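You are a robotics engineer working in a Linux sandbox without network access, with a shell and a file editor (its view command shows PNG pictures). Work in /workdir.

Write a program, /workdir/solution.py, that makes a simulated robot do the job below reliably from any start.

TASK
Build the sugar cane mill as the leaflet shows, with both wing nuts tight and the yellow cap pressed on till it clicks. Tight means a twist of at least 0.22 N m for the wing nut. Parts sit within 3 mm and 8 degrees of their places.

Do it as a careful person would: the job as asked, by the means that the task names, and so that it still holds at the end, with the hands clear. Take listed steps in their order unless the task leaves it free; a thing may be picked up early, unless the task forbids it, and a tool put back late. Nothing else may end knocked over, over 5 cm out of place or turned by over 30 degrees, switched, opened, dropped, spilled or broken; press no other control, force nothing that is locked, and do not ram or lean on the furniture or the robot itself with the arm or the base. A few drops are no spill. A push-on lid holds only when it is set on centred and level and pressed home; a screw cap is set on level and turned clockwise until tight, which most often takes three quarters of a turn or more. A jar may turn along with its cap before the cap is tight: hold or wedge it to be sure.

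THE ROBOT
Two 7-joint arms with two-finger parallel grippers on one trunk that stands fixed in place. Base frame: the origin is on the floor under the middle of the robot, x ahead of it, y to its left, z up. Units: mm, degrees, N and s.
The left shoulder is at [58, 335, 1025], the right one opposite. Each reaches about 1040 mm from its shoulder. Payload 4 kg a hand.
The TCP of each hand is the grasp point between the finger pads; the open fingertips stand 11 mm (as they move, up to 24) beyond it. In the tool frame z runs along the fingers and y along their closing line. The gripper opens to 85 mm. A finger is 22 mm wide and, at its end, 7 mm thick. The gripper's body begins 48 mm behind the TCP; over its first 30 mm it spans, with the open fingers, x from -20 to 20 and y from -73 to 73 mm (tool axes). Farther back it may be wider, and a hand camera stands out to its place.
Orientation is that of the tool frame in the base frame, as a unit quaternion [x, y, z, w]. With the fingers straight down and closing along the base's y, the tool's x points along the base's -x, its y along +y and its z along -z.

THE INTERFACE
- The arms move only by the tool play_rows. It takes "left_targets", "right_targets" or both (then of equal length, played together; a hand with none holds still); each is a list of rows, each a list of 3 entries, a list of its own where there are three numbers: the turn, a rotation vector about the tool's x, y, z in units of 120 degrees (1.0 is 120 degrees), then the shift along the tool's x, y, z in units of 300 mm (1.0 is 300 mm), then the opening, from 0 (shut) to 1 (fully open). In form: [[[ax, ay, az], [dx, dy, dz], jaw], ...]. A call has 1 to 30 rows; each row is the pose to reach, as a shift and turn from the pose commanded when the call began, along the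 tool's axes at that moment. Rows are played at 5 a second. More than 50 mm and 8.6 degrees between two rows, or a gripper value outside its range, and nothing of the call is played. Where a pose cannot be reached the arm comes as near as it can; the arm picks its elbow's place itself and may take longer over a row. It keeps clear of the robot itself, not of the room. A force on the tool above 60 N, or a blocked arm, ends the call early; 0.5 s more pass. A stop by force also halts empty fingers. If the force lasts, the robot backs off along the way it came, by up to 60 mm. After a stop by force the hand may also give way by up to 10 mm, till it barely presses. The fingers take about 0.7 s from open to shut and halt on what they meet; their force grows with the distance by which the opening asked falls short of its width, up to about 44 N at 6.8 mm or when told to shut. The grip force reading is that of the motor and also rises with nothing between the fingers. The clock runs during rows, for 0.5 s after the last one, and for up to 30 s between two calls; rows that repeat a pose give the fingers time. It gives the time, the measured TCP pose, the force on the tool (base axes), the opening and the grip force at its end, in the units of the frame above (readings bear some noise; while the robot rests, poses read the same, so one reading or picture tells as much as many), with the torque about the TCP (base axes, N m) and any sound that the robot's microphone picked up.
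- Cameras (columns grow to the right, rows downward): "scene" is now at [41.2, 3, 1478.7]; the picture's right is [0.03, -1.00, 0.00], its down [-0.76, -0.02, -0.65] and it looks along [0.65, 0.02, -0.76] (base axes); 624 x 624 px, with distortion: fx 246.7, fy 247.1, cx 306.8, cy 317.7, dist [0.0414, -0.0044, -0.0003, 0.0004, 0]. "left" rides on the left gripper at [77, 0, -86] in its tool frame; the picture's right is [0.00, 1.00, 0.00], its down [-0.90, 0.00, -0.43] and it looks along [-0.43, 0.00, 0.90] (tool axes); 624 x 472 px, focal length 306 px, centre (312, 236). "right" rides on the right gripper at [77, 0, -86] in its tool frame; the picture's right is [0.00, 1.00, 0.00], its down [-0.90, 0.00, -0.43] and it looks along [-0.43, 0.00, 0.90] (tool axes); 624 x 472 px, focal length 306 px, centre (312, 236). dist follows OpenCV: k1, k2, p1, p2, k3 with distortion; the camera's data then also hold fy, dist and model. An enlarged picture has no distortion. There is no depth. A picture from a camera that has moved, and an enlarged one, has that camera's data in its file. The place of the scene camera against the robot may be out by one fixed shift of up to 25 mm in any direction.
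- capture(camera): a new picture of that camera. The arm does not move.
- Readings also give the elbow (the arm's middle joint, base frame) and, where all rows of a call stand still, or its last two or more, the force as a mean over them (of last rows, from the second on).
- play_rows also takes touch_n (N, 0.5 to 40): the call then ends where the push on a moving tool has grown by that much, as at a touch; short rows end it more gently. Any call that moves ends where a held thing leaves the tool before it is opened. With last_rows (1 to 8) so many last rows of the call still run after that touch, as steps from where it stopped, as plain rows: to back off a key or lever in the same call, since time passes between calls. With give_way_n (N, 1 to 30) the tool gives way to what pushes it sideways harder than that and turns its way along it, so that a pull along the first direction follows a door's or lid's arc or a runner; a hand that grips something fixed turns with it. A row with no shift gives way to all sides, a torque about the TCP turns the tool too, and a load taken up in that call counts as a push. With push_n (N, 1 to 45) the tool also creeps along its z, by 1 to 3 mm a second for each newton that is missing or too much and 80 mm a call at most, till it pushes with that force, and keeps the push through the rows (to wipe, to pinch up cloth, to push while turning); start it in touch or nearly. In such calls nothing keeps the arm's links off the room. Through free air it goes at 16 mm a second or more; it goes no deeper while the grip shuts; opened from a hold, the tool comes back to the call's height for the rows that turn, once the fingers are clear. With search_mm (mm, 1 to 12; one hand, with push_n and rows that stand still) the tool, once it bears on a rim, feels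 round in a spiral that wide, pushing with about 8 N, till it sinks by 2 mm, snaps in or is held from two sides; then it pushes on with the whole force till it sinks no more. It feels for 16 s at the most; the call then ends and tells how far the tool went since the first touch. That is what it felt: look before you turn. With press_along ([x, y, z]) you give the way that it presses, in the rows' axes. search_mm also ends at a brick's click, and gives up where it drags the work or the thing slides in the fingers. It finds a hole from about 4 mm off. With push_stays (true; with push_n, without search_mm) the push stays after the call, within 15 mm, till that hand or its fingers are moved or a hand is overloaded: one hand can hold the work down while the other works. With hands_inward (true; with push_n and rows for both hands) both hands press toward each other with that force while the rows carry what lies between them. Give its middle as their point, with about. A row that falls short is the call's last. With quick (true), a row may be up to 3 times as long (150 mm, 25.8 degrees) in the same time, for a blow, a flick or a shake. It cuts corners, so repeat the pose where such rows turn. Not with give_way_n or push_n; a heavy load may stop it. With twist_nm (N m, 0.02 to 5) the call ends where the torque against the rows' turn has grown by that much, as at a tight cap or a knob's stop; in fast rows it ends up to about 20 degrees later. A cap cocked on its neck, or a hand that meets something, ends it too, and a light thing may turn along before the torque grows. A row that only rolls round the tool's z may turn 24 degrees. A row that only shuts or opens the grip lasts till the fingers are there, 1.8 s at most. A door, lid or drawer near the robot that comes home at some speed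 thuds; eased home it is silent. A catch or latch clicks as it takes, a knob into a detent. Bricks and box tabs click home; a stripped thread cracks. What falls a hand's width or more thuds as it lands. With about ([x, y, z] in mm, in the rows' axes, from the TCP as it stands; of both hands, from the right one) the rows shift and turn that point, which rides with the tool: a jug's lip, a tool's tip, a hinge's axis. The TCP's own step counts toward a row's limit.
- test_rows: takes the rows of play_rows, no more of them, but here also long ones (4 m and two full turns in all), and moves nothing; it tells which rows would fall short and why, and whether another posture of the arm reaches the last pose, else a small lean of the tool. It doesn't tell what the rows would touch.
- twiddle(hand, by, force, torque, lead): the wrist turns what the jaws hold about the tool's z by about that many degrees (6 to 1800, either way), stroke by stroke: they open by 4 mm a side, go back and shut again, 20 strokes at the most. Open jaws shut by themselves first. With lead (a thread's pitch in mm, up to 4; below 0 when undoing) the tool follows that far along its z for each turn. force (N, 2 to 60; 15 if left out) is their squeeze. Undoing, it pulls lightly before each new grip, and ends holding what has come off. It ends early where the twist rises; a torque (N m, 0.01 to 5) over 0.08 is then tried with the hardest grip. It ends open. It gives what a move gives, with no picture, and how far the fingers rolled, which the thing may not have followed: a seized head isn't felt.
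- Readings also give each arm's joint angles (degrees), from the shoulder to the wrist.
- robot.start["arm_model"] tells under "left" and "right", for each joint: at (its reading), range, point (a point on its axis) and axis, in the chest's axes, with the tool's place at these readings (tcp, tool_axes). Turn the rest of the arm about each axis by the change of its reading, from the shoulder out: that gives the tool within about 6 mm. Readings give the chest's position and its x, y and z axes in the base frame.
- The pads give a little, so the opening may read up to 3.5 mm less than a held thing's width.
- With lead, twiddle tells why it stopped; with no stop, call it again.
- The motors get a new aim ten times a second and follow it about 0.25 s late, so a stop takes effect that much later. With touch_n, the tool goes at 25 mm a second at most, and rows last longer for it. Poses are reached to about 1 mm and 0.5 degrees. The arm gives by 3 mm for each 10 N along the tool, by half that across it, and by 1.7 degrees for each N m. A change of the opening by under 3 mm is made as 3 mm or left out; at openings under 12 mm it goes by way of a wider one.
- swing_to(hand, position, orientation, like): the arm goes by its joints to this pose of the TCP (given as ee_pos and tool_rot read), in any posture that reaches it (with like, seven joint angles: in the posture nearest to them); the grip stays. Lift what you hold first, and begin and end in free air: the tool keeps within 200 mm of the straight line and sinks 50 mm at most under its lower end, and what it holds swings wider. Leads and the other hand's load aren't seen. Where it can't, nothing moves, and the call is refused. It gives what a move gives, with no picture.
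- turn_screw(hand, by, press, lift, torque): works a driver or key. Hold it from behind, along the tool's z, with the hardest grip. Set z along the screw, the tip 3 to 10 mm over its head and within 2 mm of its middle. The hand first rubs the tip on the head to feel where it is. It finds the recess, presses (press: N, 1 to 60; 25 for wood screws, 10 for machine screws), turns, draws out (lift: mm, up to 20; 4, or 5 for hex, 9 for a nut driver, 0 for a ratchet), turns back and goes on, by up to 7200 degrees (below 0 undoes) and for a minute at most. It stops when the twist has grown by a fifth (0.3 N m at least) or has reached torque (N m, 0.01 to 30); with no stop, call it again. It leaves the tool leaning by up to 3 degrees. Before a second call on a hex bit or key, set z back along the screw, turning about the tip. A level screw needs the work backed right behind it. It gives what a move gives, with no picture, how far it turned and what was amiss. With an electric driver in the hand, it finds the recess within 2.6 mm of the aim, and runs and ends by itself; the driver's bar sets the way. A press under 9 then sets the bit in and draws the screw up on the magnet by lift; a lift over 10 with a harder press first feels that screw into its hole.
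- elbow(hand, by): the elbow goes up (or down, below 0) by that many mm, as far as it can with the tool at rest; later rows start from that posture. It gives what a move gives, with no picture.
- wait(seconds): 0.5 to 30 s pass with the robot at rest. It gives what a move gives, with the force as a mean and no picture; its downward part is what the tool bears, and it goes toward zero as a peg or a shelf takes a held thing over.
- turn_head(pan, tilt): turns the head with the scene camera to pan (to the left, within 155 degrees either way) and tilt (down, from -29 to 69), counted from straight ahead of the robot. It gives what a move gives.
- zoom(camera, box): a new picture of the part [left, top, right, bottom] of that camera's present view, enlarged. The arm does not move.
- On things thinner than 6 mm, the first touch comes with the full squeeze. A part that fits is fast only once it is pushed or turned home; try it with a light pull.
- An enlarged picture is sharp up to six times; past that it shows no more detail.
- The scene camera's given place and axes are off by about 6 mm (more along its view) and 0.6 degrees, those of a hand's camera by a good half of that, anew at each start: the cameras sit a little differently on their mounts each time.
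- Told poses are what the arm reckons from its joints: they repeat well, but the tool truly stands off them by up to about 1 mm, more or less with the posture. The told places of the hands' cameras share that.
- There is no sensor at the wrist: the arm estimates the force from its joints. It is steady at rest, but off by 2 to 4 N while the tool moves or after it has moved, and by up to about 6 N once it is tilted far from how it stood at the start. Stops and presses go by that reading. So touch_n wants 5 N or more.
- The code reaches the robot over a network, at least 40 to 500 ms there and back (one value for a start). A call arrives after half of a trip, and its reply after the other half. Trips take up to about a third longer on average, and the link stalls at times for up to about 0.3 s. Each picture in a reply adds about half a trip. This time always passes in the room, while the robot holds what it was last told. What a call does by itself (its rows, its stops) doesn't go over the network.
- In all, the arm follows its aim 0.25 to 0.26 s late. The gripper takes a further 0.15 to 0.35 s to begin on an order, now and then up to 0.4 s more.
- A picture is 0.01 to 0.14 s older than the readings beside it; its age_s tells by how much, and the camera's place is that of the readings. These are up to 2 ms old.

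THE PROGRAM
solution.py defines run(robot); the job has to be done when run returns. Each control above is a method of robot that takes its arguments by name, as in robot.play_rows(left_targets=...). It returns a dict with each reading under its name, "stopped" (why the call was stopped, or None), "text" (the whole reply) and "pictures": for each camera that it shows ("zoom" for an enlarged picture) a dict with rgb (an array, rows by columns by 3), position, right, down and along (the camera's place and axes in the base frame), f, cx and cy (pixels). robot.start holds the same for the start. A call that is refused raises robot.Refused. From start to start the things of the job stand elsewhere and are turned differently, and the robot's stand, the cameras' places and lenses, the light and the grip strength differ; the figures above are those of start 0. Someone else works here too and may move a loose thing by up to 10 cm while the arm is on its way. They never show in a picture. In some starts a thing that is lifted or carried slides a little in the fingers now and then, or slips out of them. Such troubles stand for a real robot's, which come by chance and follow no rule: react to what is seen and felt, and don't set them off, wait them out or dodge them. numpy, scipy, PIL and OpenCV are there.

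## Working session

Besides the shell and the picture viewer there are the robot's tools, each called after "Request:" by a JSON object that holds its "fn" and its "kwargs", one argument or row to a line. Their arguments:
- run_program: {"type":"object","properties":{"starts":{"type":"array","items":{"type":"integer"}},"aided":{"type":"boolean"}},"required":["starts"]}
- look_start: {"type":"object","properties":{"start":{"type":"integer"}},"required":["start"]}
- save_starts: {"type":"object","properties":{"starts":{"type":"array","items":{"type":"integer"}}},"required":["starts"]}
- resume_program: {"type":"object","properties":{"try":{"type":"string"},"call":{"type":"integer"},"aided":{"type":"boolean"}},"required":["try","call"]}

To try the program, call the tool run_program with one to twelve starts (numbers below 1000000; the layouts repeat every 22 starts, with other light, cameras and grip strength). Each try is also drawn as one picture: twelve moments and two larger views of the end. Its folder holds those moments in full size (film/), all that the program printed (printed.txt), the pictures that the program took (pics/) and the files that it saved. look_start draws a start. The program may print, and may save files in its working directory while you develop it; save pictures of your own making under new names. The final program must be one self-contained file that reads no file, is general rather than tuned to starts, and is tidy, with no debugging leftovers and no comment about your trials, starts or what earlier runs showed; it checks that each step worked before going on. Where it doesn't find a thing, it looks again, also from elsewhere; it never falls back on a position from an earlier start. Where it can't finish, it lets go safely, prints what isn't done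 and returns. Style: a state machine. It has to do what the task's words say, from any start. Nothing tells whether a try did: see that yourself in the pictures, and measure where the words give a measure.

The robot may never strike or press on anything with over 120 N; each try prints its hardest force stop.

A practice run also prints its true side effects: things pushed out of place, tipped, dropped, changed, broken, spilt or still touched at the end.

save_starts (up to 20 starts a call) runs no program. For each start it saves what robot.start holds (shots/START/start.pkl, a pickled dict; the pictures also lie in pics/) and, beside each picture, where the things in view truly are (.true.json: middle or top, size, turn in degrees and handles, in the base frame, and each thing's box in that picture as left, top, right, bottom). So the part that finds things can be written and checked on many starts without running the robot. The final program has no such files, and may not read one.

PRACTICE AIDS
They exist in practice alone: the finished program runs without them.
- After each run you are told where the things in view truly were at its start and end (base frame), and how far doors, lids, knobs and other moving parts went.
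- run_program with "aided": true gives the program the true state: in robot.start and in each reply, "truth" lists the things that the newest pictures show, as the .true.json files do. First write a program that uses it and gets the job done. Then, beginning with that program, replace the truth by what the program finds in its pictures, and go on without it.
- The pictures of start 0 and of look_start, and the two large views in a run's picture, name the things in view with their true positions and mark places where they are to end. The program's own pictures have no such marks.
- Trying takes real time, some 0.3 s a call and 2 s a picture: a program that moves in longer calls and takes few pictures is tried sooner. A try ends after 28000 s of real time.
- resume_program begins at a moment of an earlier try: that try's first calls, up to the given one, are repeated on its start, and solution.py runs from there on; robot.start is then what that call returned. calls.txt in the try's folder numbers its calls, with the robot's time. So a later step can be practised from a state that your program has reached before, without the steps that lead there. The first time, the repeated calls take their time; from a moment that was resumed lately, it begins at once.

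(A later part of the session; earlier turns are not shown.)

```bash
cd /workdir && cat src/g_*.py src/h_*.py
```

```text
# ------------------------------------------------------------------ grips, seats and plans

ALL_ROUND, BOTH_WAYS, END_ON = range(0, 360, 15), (0, 180), (90, 270)
SKEWED = (0, 15, 30, 150, 165, 180, 195, 210, 330, 345)
TILTS = (0, 10, 20, 30, 45, 60, 75, 90, 120, 135, -10, -20, -30, -45, -60, -120, -135)
HOVER = 55.0


class Grip:
    """Fingers across the point (x, 0, z) of a part, their tips `depth` past it and within the heights `room`."""

    def __init__(self, z, width, depth, room, headings=ALL_ROUND, tilts=TILTS, rolls=(0,), x=0.0, cost=0.0, mounts=True):
        self.point, self.width, self.depth, self.room = np.array([x, 0.0, z]), width, depth, room
        self.ways, self.cost, self.mounts = list(itertools.product(tilts, headings, rolls)), cost, mounts

    @functools.lru_cache(maxsize=None)
    def tool(self, tilt, heading, roll=0):
        """The tool's pose in the part's frame; on a shallow part a leaning pad takes it near its lower corner."""
        tip, half = fingertip(self.width), self.width / 2 + 6.7
        aside = np.clip(tilt / 9, -5, 5) * np.sign(91 - abs(tilt)) if self.depth < 7 else 0.0
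        tool = hand_pose(self.point, heading, tilt, roll) @ shift(aside, 0, self.depth - tip)
        pads = apply(tool, corners(-6.5, 6.5, -half, half, tip - 30, tip - 4.5))[:, 2]
        if abs(tilt) > 90:
            return shift(z=min(0.0, self.room[1] - 4.5 - pads.max())) @ tool
        return shift(z=max(0.0, self.room[0] + 4.5 - pads.min())) @ tool


ROLLER_GRIPS = [Grip(95, 14, 6, (88.5, 120), tilts=(0, 10, 20, 30, -10, -20)),
                Grip(55, 50, 12, (25, 80), tilts=(30, 45, 60, 75, 90, 135, -45, -60, -75, -90, -135), cost=2.0)]
BEAM_TILTS = (0, 10, 20, 30, 40, -10, -20, -30)
GRIPS = {BUSH: [Grip(14.5, 30, 3.2, (11.3, 17.3))],
         LONG_ROLLER: ROLLER_GRIPS,
         SHORT_ROLLER: ROLLER_GRIPS,
         GUIDE: [Grip(44, 64, 1.5, (20, 68), END_ON), Grip(60, 8, 12, (30, 68), BOTH_WAYS, cost=4.0)],
         BEAM: [Grip(8, 42, 6, (1.5, 14), BOTH_WAYS, BEAM_TILTS, (0, 6, -6, 12, -12), x, abs(x) / 20)
                for x in (0, 30, -30)],
         NUT: [Grip(6, 18, 4.3, (1.7, 18.3), SKEWED), Grip(14, 40, 7, (3, 18.3), END_ON, cost=3.0, mounts=False)]
         + [Grip(16, 4, 3.3, (12.7, 18.3), BOTH_WAYS, x=x, cost=6.0, mounts=False) for x in (15, -15)],
         GEAR: [Grip(16, 26, 4.5, (11.5, 20.3)), Grip(5, 59, 3.5, (1.5, 20), range(15, 360, 30), cost=5.0, mounts=False)],
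         CRANK: [Grip(8, 26, 6.3, (1.7, 14), SKEWED), Grip(56, 22, 9, (30, 68), x=88, cost=3.0, mounts=False)],
         CAP: [Grip(8, 24, 5, (3, 15.3))]}


class Seat:
    """A place in the mill, or (step 0) in the holder.  A part is clear of it `entry` mm higher up, and fits it
    every `period` degrees.  The edges within `span` mm of it show a camera where it is."""

    def __init__(self, step, kind, place, entry, period, span, tilts=(-20, 90)):
        self.step, self.kind, self.pose, self.entry = step, kind, place, entry
        self.period, self.span, self.tilts = period, span, tilts
        self.y, self.keyed = place[1, 3], kind in (GEAR, CRANK)


def leaflet_seats():
    across = turn("z", 90)
    meshing = {y: shift(0, y) @ turn("z", 15 * bool(y)) for y in SHAFTS}
    return ([Seat(2, BUSH, shift(0, y, -10), 10, 15, 75) for y in SHAFTS]
            + [Seat(3, SHORT_ROLLER if y else LONG_ROLLER, shift(z=-6.6) @ meshing[y], 15.6, 90, 55) for y in SHAFTS]
            + [Seat(4, GUIDE, shift(*SLOT) @ across, SLOT_RIM, 180, 60),
               Seat(5, BEAM, shift(z=BEAM_SEAT) @ across, 65.6, 180, 135)]
            + [Seat(6, NUT, shift(0, y, BEAM_TOP), STUD_TOP - BEAM_TOP, 15, 30, tilts=(0, 0)) for y in POSTS]
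            + [Seat(7.5 if y else 7, GEAR, shift(z=BEAM_TOP) @ meshing[y], 21.4 if y else 49.6, 90, 18) for y in SHAFTS]
            + [Seat(8, CRANK, shift(z=118), 27.6, 360, 18),
               Seat(9, CAP, shift(z=135.6), 10, 15, 18)])


class Hold:
    """A way for an arm to have its fingers round a part at some place."""

    def __init__(self, arm, grip, way, tool, opening, cost):
        self.arm, self.grip, self.tool, self.opening, self.cost = arm, grip, tool, opening, cost
        self.tilt, self.heading, self.roll = way


def holds(arms, relief, kind, place, lift, picking):
    """All holds that are in reach, also `lift` mm higher up, and leave the open fingers room."""
    found = []
    gaps = ((16, 5, 0), (16, 3, 0.6), (11, 2, 2), (8, 1, 5)) if picking else ((10, 4, 0), (10, 2, 1.5), (7, 1, 4))
    for grip in GRIPS[kind]:
        for way in grip.ways:
            tool = place @ grip.tool(*way)
            if tool[2, 2] > 0.05 or abs(tool[2, 1]) > 0.25 or way[2] and not picking:
                continue
            strains = [(arm, 0.5 * (arm.strain(tool) + arm.strain(shift(z=lift) @ tool))) for arm in arms]
            strains = [(arm, strain) for arm, strain in strains if np.isfinite(strain)]
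            for gap, margin, tightness in gaps if strains else ():
                opening = min(round(grip.width + gap), FULL_OPENING)
                if relief.rise(tool, hand_skin(opening), margin) < -0.3:
                    cost = grip.cost / 2 + tightness + (lean_of(-tool) / 40) ** 2 + (way[2] / 6) ** 2
                    found += [Hold(arm, grip, way, tool, opening, cost + strain) for arm, strain in strains]
                    break
    return found


class Plan:
    """One arm takes a thing and puts it down: in its seat, or else somewhere better."""

    def __init__(self, thing, pick, put, seat):
        self.thing, self.pick, self.put, self.seat, self.arm = thing, pick, put, seat, pick.arm
        self.held = inv(pick.grip.tool(pick.tilt, pick.heading))
        self.goal = put.tool @ self.held
        swing = self.arm.heading(pick.tool) - self.arm.heading(put.tool)
        self.hover = shift(z=HOVER) @ pick.tool
        distance, angle = apart(self.arm.pose, self.hover)
        self.at_hand = distance < 30 and angle < 25
        self.cost = pick.cost + put.cost + 0.5 * self.arm.parked + (swing / 140) ** 2 - 2.0 * self.at_hand

    @property
    def skin(self):
        return np.r_[hand_skin(round(self.pick.grip.width)), apply(self.held, self.thing.kind.skin)]


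def pairings(thing, picks, puts, period, seat=None):
    """Each pick with the cheapest put that holds the part in the same way."""
    def key(hold):
        return hold.arm, hold.grip, hold.tilt, hold.heading % period

    best = {key(put): put for put in sorted(puts, key=lambda put: -put.cost)}
    return [Plan(thing, pick, best[key(pick)], seat) for pick in picks if key(pick) in best]


class Planner:
    """Chooses which part goes next, with which arm and grip, and by way of which stop if it needs one."""

    def __init__(self, arms, bench):
        self.arms, self.bench = arms, bench

    def way_out(self, thing):
        """The shift that draws a thing out from under the deck, so that it can be lifted."""
        bench = self.bench
        if apply(thing.pose, thing.kind.hull.points)[:, 2].min() > bench.level + 3:
            return np.eye(4)
        deck = Relief(bench.mill, [apply(bench.mill, solid.points) for solid in BASE.shape.solids])
        outward = bench.mill[:3, 0] * np.sign(apply(inv(bench.mill), thing.middle)[0])
        shifts = (pose(distance * outward) for distance in range(0, 130, 6))
        return next((out for out in shifts if deck.rise(out @ thing.pose, thing.kind.skin, 3) < 15), np.eye(4))

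    def picks(self, thing):
        return holds(self.arms, self.bench.relief(), thing.kind, thing.pose, HOVER, True)

    def mountings(self, thing, seat):
        """The holds at a seat; a hand that leans backward sees the part at a flat angle, which costs."""
        found = holds(self.arms, self.bench.relief(thing), seat.kind, self.bench.mill @ seat.pose, seat.entry + 15, False)
        for hold in found:
            hold.cost += (min(hold.tilt, 0) / 14) ** 2
        return [hold for hold in found if hold.grip.mounts and seat.tilts[0] <= hold.tilt <= seat.tilts[1]]

    def hole(self, kind, place):
        """The holder's hole as a seat, if a stop is in one."""
        if kind in ROLLERS and place[2, 2] > 0.99 and place[2, 3] > self.bench.level + 3:
            return Seat(0, kind, inv(self.bench.mill) @ place, 15.6, 15, 130)
        return None

    def cheapest(self, plans):
        """The cheapest of these plans, all for one thing, that has a way from the pick to the put."""
        if plans:
            relief, out = self.bench.relief(plans[0].thing), self.way_out(plans[0].thing)
            for plan in sorted(plans, key=lambda plan: plan.cost)[:30]:
                if route(plan.arm, relief, plan.skin, out @ plan.pick.tool, plan.put.tool):
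                    return plan
        return None

    def direct(self, thing, mountings):
        """The best way straight into a seat; `mountings` are the holds at each of the seats."""
        picks, spinning = self.picks(thing), thing.pose[2, 2] < 0.9 and not thing.kind.outline
        return self.cheapest([plan for seat, puts in mountings.items()
                              for plan in pairings(thing, picks, puts, 15 if spinning else seat.period, seat)])

    def stops(self, thing, rests, goal):
        """Free places for a thing, those near the way from it to the goal first."""
        bench, kind, relief = self.bench, thing.kind, self.bench.relief(thing)
        spots = apply(bench.mill, list(itertools.product(range(-160, 161, 40), range(-450, 451, 50), [-DECK])))
        spots = [spot for spot in spots if min(arm.strain(hand_pose(spot + 60 * UP, bearing(spot))) for arm in self.arms) < 1.5]
        spots.sort(key=lambda spot: np.linalg.norm(spot - thing.middle) + 1.5 * np.linalg.norm(spot - goal))
        for rest in rests:
            upright = rest[2, 2] > 0.99
            if upright and kind in ROLLERS:
                places = [holder.pose @ shift(x, 0, 6.4) for holder in bench.loose(HOLDER) for x in HOLDER_HOLES]
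                yield from (place for place in places if relief.rise(place @ shift(z=16), kind.skin, 3) < 17)
            centred = pose(-apply(rest, kind.middle) * [1, 1, 0]) @ rest
            spins = [0] if upright and kind.outline < 90 else range(0, kind.outline if upright else 360, 45)
            places = (pose(spot) @ turn("z", yaw_of(bench.mill) + spin) @ centred for spot in spots for spin in spins)
            yield from itertools.islice((place for place in places if relief.rise(place, kind.skin, 32) < 1
                                         and bench.holds(apply(place, kind.hull.points), 25).all()), 40)

    def detour(self, thing, mountings):
        """A way to a stop from which the thing goes into a seat, or can be stood up, or where it lies better than now."""
        kind, here, picks, relief = thing.kind, thing.pose, self.picks(thing), self.bench.relief(thing)
        goal, period = apply(self.bench.mill, next(iter(mountings)).pose[:3, 3]), kind.outline or 15
        rests = sorted((rest for rest in kind.rests if lean_of(rest) < min(lean_of(here) + 5, 100)), key=lean_of)
        found, standing = [], []
        for stop in self.stops(thing, rests, goal) if picks else ():
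            puts = holds(self.arms, relief, kind, stop, HOVER, False)
            standing += puts if lean_of(stop) < 5 else []
            if plan := self.cheapest(pairings(thing, picks, puts, period)):
                thing.pose = plan.goal
                wobbly = kind in ROLLERS and lean_of(stop) < 5 and not self.hole(kind, stop)
                if onward := self.direct(thing, mountings):
                    found.append((plan.cost + onward.cost + 20 * wobbly, plan))
                elif lean_of(stop) > 5 and (onward := self.cheapest(pairings(thing, self.picks(thing), standing, period))):
                    found.append((plan.cost + onward.cost + 50, plan))
                elif lean_of(stop) < lean_of(here) - 30:
                    found.append((plan.cost + 100, plan))
                thing.pose = here
                if len(found) > 8 or found and found[-1][0] < 8:
                    break
        return min(found, key=lambda entry: entry[0])[1] if found else None

    def plan(self, things, seats):
        """The best plan for any of these things; those that have fallen over go first, while there is most room."""
        fallen = [thing for thing in things if thing.pose[2, 2] < 0.9]
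        for group in (fallen, [thing for thing in things if thing not in fallen]):
            mountings = {thing: {seat: self.mountings(thing, seat) for seat in seats if seat.kind is thing.kind} for thing in group}
            plans = [plan for thing in group if (plan := self.direct(thing, mountings[thing]))]
            if plans:
                return min(plans, key=lambda plan: plan.cost)
            if plan := next(filter(None, (self.detour(thing, mountings[thing]) for thing in group)), None):
                return plan
        return None

    def refuge(self, arm, thing, held, origin):
        """The tool's pose that puts down what an arm holds, however it sits in the fingers: in a free place, or at `origin`."""
        kind, relief = thing.kind, self.bench.relief(thing)
        skin = hand_skin(round(arm.opening) + 10)
        lowest = apply(thing.pose, kind.hull.points)[:, 2].min()
        as_held = pose(-thing.middle * [1, 1, 0] - lowest * UP) @ thing.pose
        stops = self.stops(thing, sorted(kind.rests, key=lean_of) + [as_held], thing.middle)
        for stop in itertools.chain(stops, [origin]):
            tools = [stop @ turn("z", angle) @ inv(held) for angle in range(0, 360, kind.outline or 15)]
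            for tool in sorted(tools, key=arm.strain):
                if (arm.strain(tool) < (np.inf if stop is origin else 4) and abs(tool[2, 1]) < 0.25
                        and relief.rise(tool, skin, 4) < (3 if stop is origin else 0)
                        and route(arm, relief, np.r_[skin, apply(held, kind.skin)], arm.pose, tool)):
                    return tool
        return None


# ------------------------------------------------------------------ finding things

class Scout:
    """Moves the arms through free air, and looks for the mill and its parts."""

    def __init__(self, robot):
        self.readings = dict(robot.start)
        self.arms = [Arm(robot, side, self.readings) for side in ("left", "right")]
        self.head = Head(self.arms, self.readings)
        self.bench, self.homes = None, {}

    def make_room(self, arm):
        for other in self.arms:
            if other is not arm and not other.parked:
                self.park(other)

    def park(self, arm):
        self.travel(arm, self.homes[arm])
        arm.parked = True

    def travel(self, arm, goal, opening=None):
        """Takes an empty hand up, across and down."""
        skin = hand_skin(round(max(arm.opening, opening or 0)))
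        for roaming in (105, 30, 0):
            if stops := route(arm, self.bench.relief(roaming=roaming), skin, arm.pose, goal):
                arm.run(eased(arm.pose, stops[0], 36))
                arm.run(paced(stops, 40) + eased(stops[-1], goal, 36), opening)
                return arm.raise_elbow()
        raise Trouble(f"the {arm.side} arm has no free way")

    def view_of(self, target, distance, slant=0, side=0, arms=None):
        """A hand's picture of a spot, taken from `slant` degrees off the vertical and `side` degrees round."""
        relief, choices = self.bench.relief(roaming=30), []
        for arm, heading, tilt in itertools.product(arms or self.arms, range(-90, 91, 30), range(-10, 61, 10)):
            tool = hand_pose((0, 0, 0), yaw_of(self.bench.mill) + heading, tilt)
            camera = tool @ CAMERA_MOUNT
            sight = camera[:3, :3] @ unit(np.array([0, -0.27, 1]))
            tool = pose(target - distance * sight - camera[:3, 3]) @ tool
            cost = ((np.degrees(np.arccos(-sight[2])) - slant) / 15) ** 2 + ((heading - side) / 40) ** 2
            cost += arm.strain(tool) + 0.5 * arm.parked
            if np.isfinite(cost) and relief.rise(tool, hand_skin(85)) < -15:
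                choices.append((cost, arm, tool))
        for _, arm, tool in sorted(choices, key=lambda choice: choice[0])[:6]:
            if route(arm, relief, hand_skin(85), arm.pose, tool):
                with contextlib.suppress(Trouble):
                    self.make_room(arm)
                    self.travel(arm, tool, FULL_OPENING)
                    return arm.look()
        return None

    def poke(self, point, opening=0):
        """Sets a hand's fingertips lightly on a point, from above.  Gives the arm, and its pose for a touch right at the point."""
        relief, skin, choices = self.bench.relief(), hand_skin(opening), []
        for heading, tilt in itertools.product(ALL_ROUND, (0, 5, 10, 20, 30)):
            tool = hand_pose((0, 0, 0), heading, tilt)
            tips = apply(tool, skin)
            tool = pose(point - np.average(tips, 0, np.exp(3 * (tips[:, 2].min() - tips[:, 2])))) @ tool
            if relief.rise(tool, skin, 4) < 4:
                choices += [(arm.strain(tool) + arm.strain(shift(z=HOVER) @ tool) + (tilt / 5) ** 2 + arm.parked
                             + apart(arm.pose, tool)[1] / 90, arm, tool) for arm in self.arms]
        cost, arm, tool = min(choices, key=lambda choice: choice[0], default=(np.inf, None, None))
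        if np.isinf(cost):
            raise Trouble("no hand reaches the spot that is to be touched")
        self.make_room(arm)
        self.travel(arm, shift(z=12) @ tool, opening)
        if not arm.feel(shift(z=-12) @ tool, 8.0):
            raise Trouble("the fingertips met nothing")
        return arm, tool

    def spot_base(self):
        """The rough pose of the green base in the scene camera's picture."""
        for pan, tilt in ((None, None), (0, 50), (40, 45), (-40, 45), (80, 45), (-80, 45)):
            if pan is not None:
                self.head.face(pan, tilt)
            view = self.head.frame
            ground = view.ground(view.pixels, USUAL_DECK - DECK)
            near = np.abs(np.hypot(ground[..., 0], ground[..., 1]) - 700) < 300
            maps = {colour: values * near for colour, values in colour_maps(view, near & (ground[..., 0] > 100)).items()}
            guesses = [guess for pixel, _ in blobs(view, maps["green"], USUAL_DECK, 4000)[:4]
                       for guess in match(view, maps, BASE, np.eye(4), pixel, USUAL_DECK, 90)]
            score, place = max(guesses, key=lambda guess: guess[0], default=(0.0, None))
            if score > 0.45:
                facing = abs(wrap(yaw_of(place) - bearing(place[:3, 3]))) < 90
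                return place if facing else slide(view, maps, BASE, spun(BASE, place, 180), 30)[1]
        raise Trouble("the mill's base is not in sight")

    def fit_base(self, view, reach, spread):
        maps = self.bench.maps(view, [])
        guesses = [slide(view, maps, BASE, spun(BASE, self.bench.mill, angle), reach) for angle in range(-8, 9, 2)]
        guesses.sort(key=lambda guess: -guess[0])
        return max((locate([view], BASE.shape, place, spread) for _, place in guesses[:3]), key=lambda fit: fit.score)

    def home_for(self, arm):
        """A tool pose that is out of the way of the other arm and of the scene camera."""
        relief, wanted = self.bench.relief(roaming=30), 45 * arm.sign + yaw_of(self.bench.mill)
        for off in sorted(range(-90, 91, 10), key=abs):
            tool = hand_pose(arm.shoulder + apply(turn("z", wanted + off), [400, 0, -20]), wanted + off)
            if all(relief.rise(shift(*xy) @ tool, hand_skin(85)) < -30 for xy in circle(45, 8)):
                return tool
        raise Trouble(f"the {arm.side} arm has no room to stand by")

    def stand_by(self):
        """Swings the arms home, and finds how their cameras sit."""
        for arm in self.arms:
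            self.homes[arm] = self.home_for(arm)
            arm.swing(self.homes[arm])
            arm.calibrate()
            arm.parked = True

    def halves(self):
        return [self.head.look(apply(self.bench.mill, corners(-200, 300, y - 295, y + 295, -DECK, -DECK))) for y in (-295, 295)]

    def measure_base(self):
        """Looks at the base with each hand: the first one finds its pose, the second how much higher it sees things."""
        bench, first = self.bench, None
        for arm in sorted(self.arms, key=lambda arm: np.linalg.norm(arm.shoulder - bench.mill[:3, 3])):
            for side in (0, 40, -40):
                view = self.view_of(bench.mill[:3, 3], 340, side=side, arms=[arm])
                if view and (fit := self.fit_base(view, 10 if first else 55, [8, 8, 5, 0.3, 0.3, 2])).score > 0.6:
                    if first:
                        arm.correct(fit.pose[2, 3] - bench.mill[2, 3])
                    else:
                        first, bench.mill = view, pose(fit.pose[:3, 3]) @ turn("z", yaw_of(fit.pose))
                    break
        if not first:
            raise Trouble("the hands' cameras do not show the base clearly")
        return first

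    def survey(self):
        """Finds the base, the leaflet and the parts, and the scene camera's true place."""
        bench = self.bench = Bench(self.spot_base())
        behind = Shape(1.0)
        behind.block(corners(150, 480, -420, 420, 0, 240))
        bench.fixtures = [(behind, bench.mill)]
        self.stand_by()
        self.head.face(bearing(bench.mill[:3, 3]), 50)
        far = self.head.look(apply(bench.mill, corners(-130, 130, -200, 200, -DECK, 100)))
        rough = self.fit_base(far, 40, [8, 8, 8, 0.6, 0.6, 2])
        if rough.score < 0.5:
            raise Trouble("the scene camera does not show the base clearly")
        bench.mill = pose([*rough.pose[:2, 3], USUAL_DECK]) @ turn("z", yaw_of(rough.pose))
        back = self.head.look(apply(bench.mill, corners(170, 400, -380, 380, -DECK, 230)))
        views = self.halves()
        near = self.measure_base()
        seen = locate([far], BASE.shape, pose(rough.pose[:3, 3], bench.mill[:3, :3]), [10, 10, 10, 0.5, 0.5, 0.5]).pose
        self.head.mount = inv(far.told) @ bench.mill @ inv(seen) @ far.told
        for view in views + [back]:
            view.pose = view.told @ self.head.mount
        fits = [locate([back], LEAFLET.shape, bench.mill @ shift(x, y, -DECK), [45, 45, 1, 0.2, 0.2, 20])
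                for x in (205, 265) for y in range(-240, 241, 80)]
        leaflet = max(fits, key=lambda fit: fit.score)
        if leaflet.score > 0.65:
            bench.fixtures = [(LEAFLET.shape, leaflet.pose)]
        for view in views + [near]:
            bench.scan(view)

    def views(self, last_seen):
        """Pictures of the bench, one after the other: from near the last sighting, from the head, then from all over."""
        mill = self.bench.mill
        for distance, slant in ((300, 0), (400, 25)) if last_seen is not None else ():
            yield self.view_of(np.r_[last_seen[:2], self.bench.level], distance, slant)
        if last_seen is not None:
            self.make_room(None)
            yield from self.halves()
        spots = [apply(mill, [x, y, -DECK]) for x, y in ((120, 0), (30, 380), (-130, 0), (30, -380), (220, 300), (220, -300))]
        for slant, side in ((10, 0), (30, 0), (25, 70), (25, -70)):
            for spot in spots:
                yield self.view_of(spot, 400, slant, side)

    def search(self, kinds, last_seen=None):
        """Looks round until none of these kinds is missing any more."""
        views = self.views(last_seen)
        while set(kinds) & set(self.bench.missing()):
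            view = next(views, False)
            if view is False:
                return
            if view:
                self.bench.scan(view)
```

```bash
cd /workdir && cat src/i_*.py src/z_dev.py
```

```text
# ------------------------------------------------------------------ a part in a hand

class Misheld(Trouble):
    """The part cannot be mounted as it sits in the fingers."""


class Load:
    """A part on its way.  `held` is its pose in the tool's frame, and `target` the pose that it is to get;
    `berth` is the tool's planned pose for that, and `socket` the seat's pose as the hand's camera sees it."""

    def __init__(self, bench, plan):
        self.bench, self.arm, self.thing, self.kind = bench, plan.arm, plan.thing, plan.thing.kind
        self.grip, self.origin, self.gripped, self.clarity = plan.pick.grip, plan.thing.pose, True, 0.72
        self.held = plan.held if plan.pick.roll else inv(self.arm.measured) @ self.origin
        self.seat = self.socket = self.berth = self.target = self.opening = None

    def bind(self, target, berth, seat, opening):
        """Sets where the part is to go, and how far the fingers open there."""
        self.target, self.berth, self.seat, self.opening = target, berth, seat, opening

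    @property
    def aim(self):
        """The tool's pose that puts the part on its target."""
        return self.target @ inv(self.held)

    @property
    def height(self):
        """How far the part is above its target."""
        return (self.arm.measured @ self.held)[2, 3] - self.target[2, 3]

    @property
    def skin(self):
        return np.r_[hand_skin(round(self.grip.width)), apply(self.held, self.kind.skin)]

    def between_pads(self, tool):
        """A level frame at the middle of the grip, with y across the pads."""
        return pose(apply(tool, (fingertip(self.grip.width) - self.grip.depth) * UP)) @ turn("z", bearing(tool[:3, 1]) - 90)

    # Moves.

    def carry_to(self, tool):
        """Takes the part to above that tool pose, clear of everything."""
        stops = route(self.arm, self.bench.relief(self.thing), self.skin, self.arm.pose, tool)
        if not stops:
            raise Trouble(f"the {self.kind.name} has no free way")
        self.arm.run(eased(self.arm.pose, stops[0], 27) + paced(stops, 32))
        self.arm.raise_elbow()

    def go_to(self, height):
        self.arm.glide(shift(z=height) @ self.aim, step=24)

    def lower(self, height, force=9.0):
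        """Lowers the part to that height, or until it meets something; tells the height reached."""
        self.arm.feel(shift(z=height) @ self.aim, force)
        return self.height

    def turn(self, angles, rises, **options):
        """Turns the part about its target's axis by these angles, one a row; tells whether that was stopped."""
        arm, axis, start = self.arm, self.target[:3, 3], self.arm.pose
        rows = [shift(z=rise) @ swivel(start, axis, angle) for angle, rise in zip(angles, rises)]
        stopped = arm.play(rows, **options)["stopped"]
        self.thing.pose = arm.pose @ self.held
        return bool(stopped)

    def let_go(self, opening=None):
        self.gripped = False
        self.arm.jaws(opening or self.opening)

    # Measuring.  A picture tells depth badly, so heights that are known are not left to the fit.

    def measure(self, resting=False):
        """Finds how the part sits in the fingers.  Once it is lifted it may sink in them, and a long one may swing."""
        arm, kind, others = self.arm, self.kind, self.bench.bodies(self.thing)
        points = apply(arm.pose @ self.held, kind.hull.points)
        view, best = arm.look(np.r_[points + 8, points - 8]), Fit(None, 0.0, 0)
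        sway = 4.0 * (kind.radius > 45)
        usual = [3, 2, 0, sway, sway, 5] if resting else [0, 0.5, 9, sway, 2 * sway, 3]
        for spread in (usual, [5, 1, 5, 3, 4, 6], [14, 2, 14, 9, 35, 15]):
            fit = locate([view], kind.shape, view.tool @ self.held, spread, self.between_pads(view.tool), others)
            best = fit if fit.score > best.score + 0.08 else best
            if best.score > self.clarity:
                break
        if best.score < 0.55:
            raise Misheld(f"the {kind.name} is not clearly seen in the fingers")
        spin = 0
        if kind is GEAR:
            spin = max((0, 30, -30), key=lambda spin: refine([view], kind.shape, best.pose @ turn("z", spin),
                                                             np.full(6, 0.5), None, others).score)
        self.held = inv(view.tool) @ best.pose @ turn("z", spin)
        self.clarity = np.clip(best.score - 0.06, 0.66, 0.8)
        self.thing.pose = arm.pose @ self.held

    def stand_off(self):
        """A tool pose beside the seat from which the camera looks past the part at the seat."""
        arm, seat, skin = self.arm, self.seat, self.skin
        site, relief = self.bench.site(seat), self.bench.relief(self.thing)
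        above = shift(z=seat.entry + 16) @ self.aim
        local = site.edges_from(apply(inv(self.bench.mill @ seat.pose) @ above, CAMERA_MOUNT[:3, 3]))[0]
        points = apply(self.bench.mill @ seat.pose, local)
        weights = 1 / (1 + (np.hypot(local[:, 0], local[:, 1]) / (0.5 * seat.span)) ** 2)

        def worth(tool):
            arm.frame.pose = tool @ CAMERA_MOUNT
            hand = [(finger_shape(round(arm.opening)), tool), (PALM, tool), (self.kind.shape, tool @ self.held)]
            seen = arm.frame.shows(arm.frame.project(points)) & arm.frame.unhidden(points, hand)
            return (np.average(seen, weights=weights) - 0.02 * arm.strain(tool) - 0.002 * apart(tool, above)[0]
                    - 0.004 * max(relief.rise(tool, skin) + 16, 0))

        return max([above] + [shift(*xy) @ above for radius in (30, 50, 80) for xy in circle(radius, 8)], key=worth)

    def measure_seat(self):
        """Finds the seat as this hand's camera sees it; on a shaft, it is turned as the shaft's square is."""
        bench, seat = self.bench, self.seat
        site, place = bench.site(seat), bench.mill @ seat.pose
        view = self.arm.look(apply(place, np.r_[site.points, corners(-25, 25, -25, 25, -10, seat.entry + 5)]))
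        square = yaw_of(inv(place) @ bench.part_at(seat.y, *ROLLERS).pose) if seat.keyed else 0
        swing = 45 if seat.keyed else 10 if seat.kind is CAP else 0.6 if seat.kind is BEAM else 0 if seat.step else 3
        reach = 4.5 if seat.step else 9
        others = [thing.body for thing in bench.loose() if seat.step or thing.kind is not HOLDER]
        fit = locate([view], site, place, [reach, reach, 0, 0, 0, swing], None, others)
        self.socket = (fit.pose if fit.score > 0.48 and fit.count > 40 else place) @ turn("z", square)

    def measure_middle_gear(self):
        middle = self.bench.part_at(0, GEAR)
        view = self.arm.look(apply(middle.pose, 1.3 * GEAR.hull.points))
        fit = locate([view], GEAR.shape, middle.pose, [4, 4, 0, 0, 0, 15], None, self.bench.bodies(middle))
        if fit.score > 0.55:
            middle.pose = middle.pose @ turn("z", yaw_of(inv(middle.pose) @ fit.pose))

    def take_aim(self, offset=(0, 0)):
        """Sets the target in the socket, or that far off along and across the pads, turned so that the hand can follow."""
        arm, seat, relief = self.arm, self.seat, self.bench.relief(self.thing)
        period = 90 if seat.keyed else seat.period
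        as_held = yaw_of(inv(self.socket) @ self.berth @ self.held)
        aside = pose(self.between_pads(self.berth)[:3, :2] @ offset)
        for spin in [round(as_held / period) * period] * (period >= 90) + [as_held] * (period < 90 or seat.kind in ROLLERS):
            self.target = aside @ self.socket @ turn("z", spin)
            if (np.isfinite(arm.strain(self.aim) + arm.strain(shift(z=seat.entry + 8) @ self.aim))
                    and relief.rise(self.aim, hand_skin(self.opening), 1) < 2.0):
                return
        raise Misheld(f"the {seat.kind.name} has shifted too far in the fingers")

    def observe(self, place, spin):
        """Fits the released part near that place, whose turn is known within `spin` degrees."""
        points, others = apply(place, self.kind.hull.points), self.bench.bodies(self.thing)
        view, best = self.arm.look(np.r_[points + 12, points - 12]), Fit(place, 0.0, 0)
        for spread in ([3, 3, 0, 0, 0, spin], [3, 3, 9, 4, 4, spin]):
            fit = locate([view], self.kind.shape, place, spread, None, others)
            best = fit if fit.score > best.score + 0.07 else best
        return best


# ---- dev hooks
import pickle, time as _time, base64, zlib, traceback
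np.set_printoptions(precision=1, suppress=True, linewidth=200)
_LOG=open('log.txt','w');_J=[None];_N=[0]
def log(*a):
    j=_J[0];print('%4d %6.1f'%(_N[0],j.scout.readings['time'] if j else 0),*a,file=_LOG,flush=True)
_call=Arm.call
def _c(s,name,**k):
    _N[0]+=1
    try: r=_call(s,name,**k)
    except Trouble as e: log('   REFUSED',e);raise
    if name not in('capture','zoom'):
        o={a:(np.round(b,2) if not isinstance(b,str) else b) for a,b in k.items() if 'targets' not in a and a not in('hand','like','orientation','press_along')}
        n=len(k.get(s.side+'_targets',[]))
        log('     ',s.side[0],name[:5],n,o or '',s.read('ee_pos'),'w%.1f'%s.opening,'F',s.read('wrist_force'),'Tz%.2f'%s.read('ft_torque')[2],(r.get('stopped') or '').replace('the force on the tool changed by as much as was asked','TOUCH').split('; the comm')[0],r.get('heard') or '', r['text'][-300:].replace('\n',' ') if 'search_mm' in k or name=='twiddle' else '','yaw%.1f'%s.heading(s.measured) if 'twist_nm' in k or name=='wait' else '','| J',s.read('joint angles').round().astype(int),'nom',s.posture(s.measured)[0].round().astype(int),'E',s.read('elbow').round().astype(int))
    return r
Arm.call=_c
_loc=locate
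_NAMES={id(k.shape):k.name for k in PARTS+(BASE,HOLDER,LEAFLET)};_V=[0]
def locate(views,shape,place,spread,frame=None,others=()):
    f=_loc(views,shape,place,spread,frame,others)
    if _V[0]:
        fr=pose(place[:3,3]) if frame is None else frame
        log('    fit',_NAMES.get(id(shape),'site'),'%.2f'%f.score,f.count,to_twist(inv(fr)@f.pose@inv(place)@fr))
        _FITS.append((_N[0],_NAMES.get(id(shape)),views[0].pose,views[0].tool,f.pose,f.score));pickle.dump(_FITS,open('fits.pkl','wb'))
    return f
_FITS=[]
def _state(j):
    seats=j.scout.__dict__.setdefault('_all',list(j.open_seats))
    return dict(mill=j.bench.mill,fix=[p for s,p in j.bench.fixtures],things=[(t.kind.name,t.pose,t.seat and seats.index(t.seat)) for t in j.bench.things],
      mounts=[a.mount for a in j.scout.arms],head=(j.scout.head.mount,j.scout.head.frame.told),homes=[j.scout.homes[a] for a in j.scout.arms],parked=[a.parked for a in j.scout.arms],sag=[a.sag for a in j.scout.arms],asked=[a.asked for a in j.scout.arms],last=j.last_seen,seats=[s.pose for s in seats])
_STATES={}
def _wrap(cls,name,verbose=0):
    f=getattr(cls,name)
    def g(s,*a,**k):
        j=_J[0];t=_time.process_time();old=_V[0];_V[0]=verbose
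        if name=='choose' and j.bench:
            _STATES[_N[0]]=_state(j);pickle.dump(_STATES,open('states.pkl','wb'))
        log(name.upper() if cls is Job and not a else '  '+name,*[x for x in a if isinstance(x,(Exception,int,float))],j.plan.thing.kind.name if j.plan and name in('grasp','insert') else '')
        if name=='setback': print('setback',_N[0],a[1].__name__,a[0])
        try: r=f(s,*a,**k)
        finally: _V[0]=old
        if name=='choose' and j.plan:
            p=j.plan;log('  plan',p.thing.kind.name,p.thing.middle,'lean%.0f'%lean_of(p.thing.pose),p.arm.side,'w',p.pick.grip.width,'tilt',p.pick.tilt,'roll',p.pick.roll,'open',p.pick.opening,'cost%.1f'%p.cost,'seat' if p.seat else 'STOP',apply(inv(j.bench.mill),p.goal[:3,3]),'cpu%.1f'%(_time.process_time()-t))
        if name in('lower',): log('   ->',round(r,2))
        if name=='measure_base': log('   deck %.1f'%s.bench.mill[2,3],[round(float(a.sag),1) for a in s.arms])
        if name=='scan': log('   missing',[k.name for k in s.missing()],'cpu%.1f'%(_time.process_time()-t))
        return r
    g.__name__=name;setattr(cls,name,g)
for _n in 'survey choose approach put_aside lose release finish setback press_home tighten'.split(): _wrap(Job,_n)
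_wrap(Load,'lower');_wrap(Scout,'measure_base')
for _n in 'grasp carry insert set_down screw regrip check'.split(): _wrap(Job,_n,1)
_wrap(Bench,'scan');_wrap(Bench,'inspect',1)
RESUME=None
def run(robot):
    if RESUME:
        d=pickle.loads(zlib.decompress(base64.b64decode(RESUME)));_N[0]=d['n']
        for p in d['pics'].values(): p['rgb']=np.zeros(p['rgb'],np.uint8)
        class R:
            start=dict(robot.start,pictures=d['pics'],**{'chest position':[0.1,0,1024.9]});Refused=robot.Refused
            def __getattr__(s,n): return getattr(robot,n)
        j=_J[0]=Job(R());sc=j.scout;seats=sc._all=list(j.open_seats);b=j.bench=sc.bench=Bench(d['mill']);b.fixtures=[(LEAFLET.shape,p) for p in d['fix']]
        for n,p,k in d['things']:
            t=Thing([q for q in PARTS+(HOLDER,) if q.name==n][0],p);b.things.append(t)
            if k is not None: t.seat=seats[k];j.open_seats.remove(t.seat)
            elif abs(apply(p,t.kind.hull.points)[:,2].min()-b.level)<5: t.pose=shift(z=b.level-apply(p,t.kind.hull.points)[:,2].min())@p
        for a,m,h,pk,ak in zip(sc.arms,d['mounts'],d['homes'],d['parked'],d['asked']): a.mount=m;sc.homes[a]=sc.home_for(a);a.parked=pk;a.asked=ak
        for a,g in zip(sc.arms,d.get('sag',(0,0))): a.correct(g)
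        sc.head.mount,sc.head.frame.told=d['head'];j.planner=Planner(sc.arms,b);j.last_seen=d['last'];j.survey=j.choose
    else: j=_J[0]=Job(robot)
    t=_time.time()
    try: j.run()
    except Exception: traceback.print_exc(limit=-4);log(traceback.format_exc())
    print('end: calls',_N[0],'time',j.scout.readings['time'],'real',round(_time.time()-t),'cpu',round(_time.process_time()))
```

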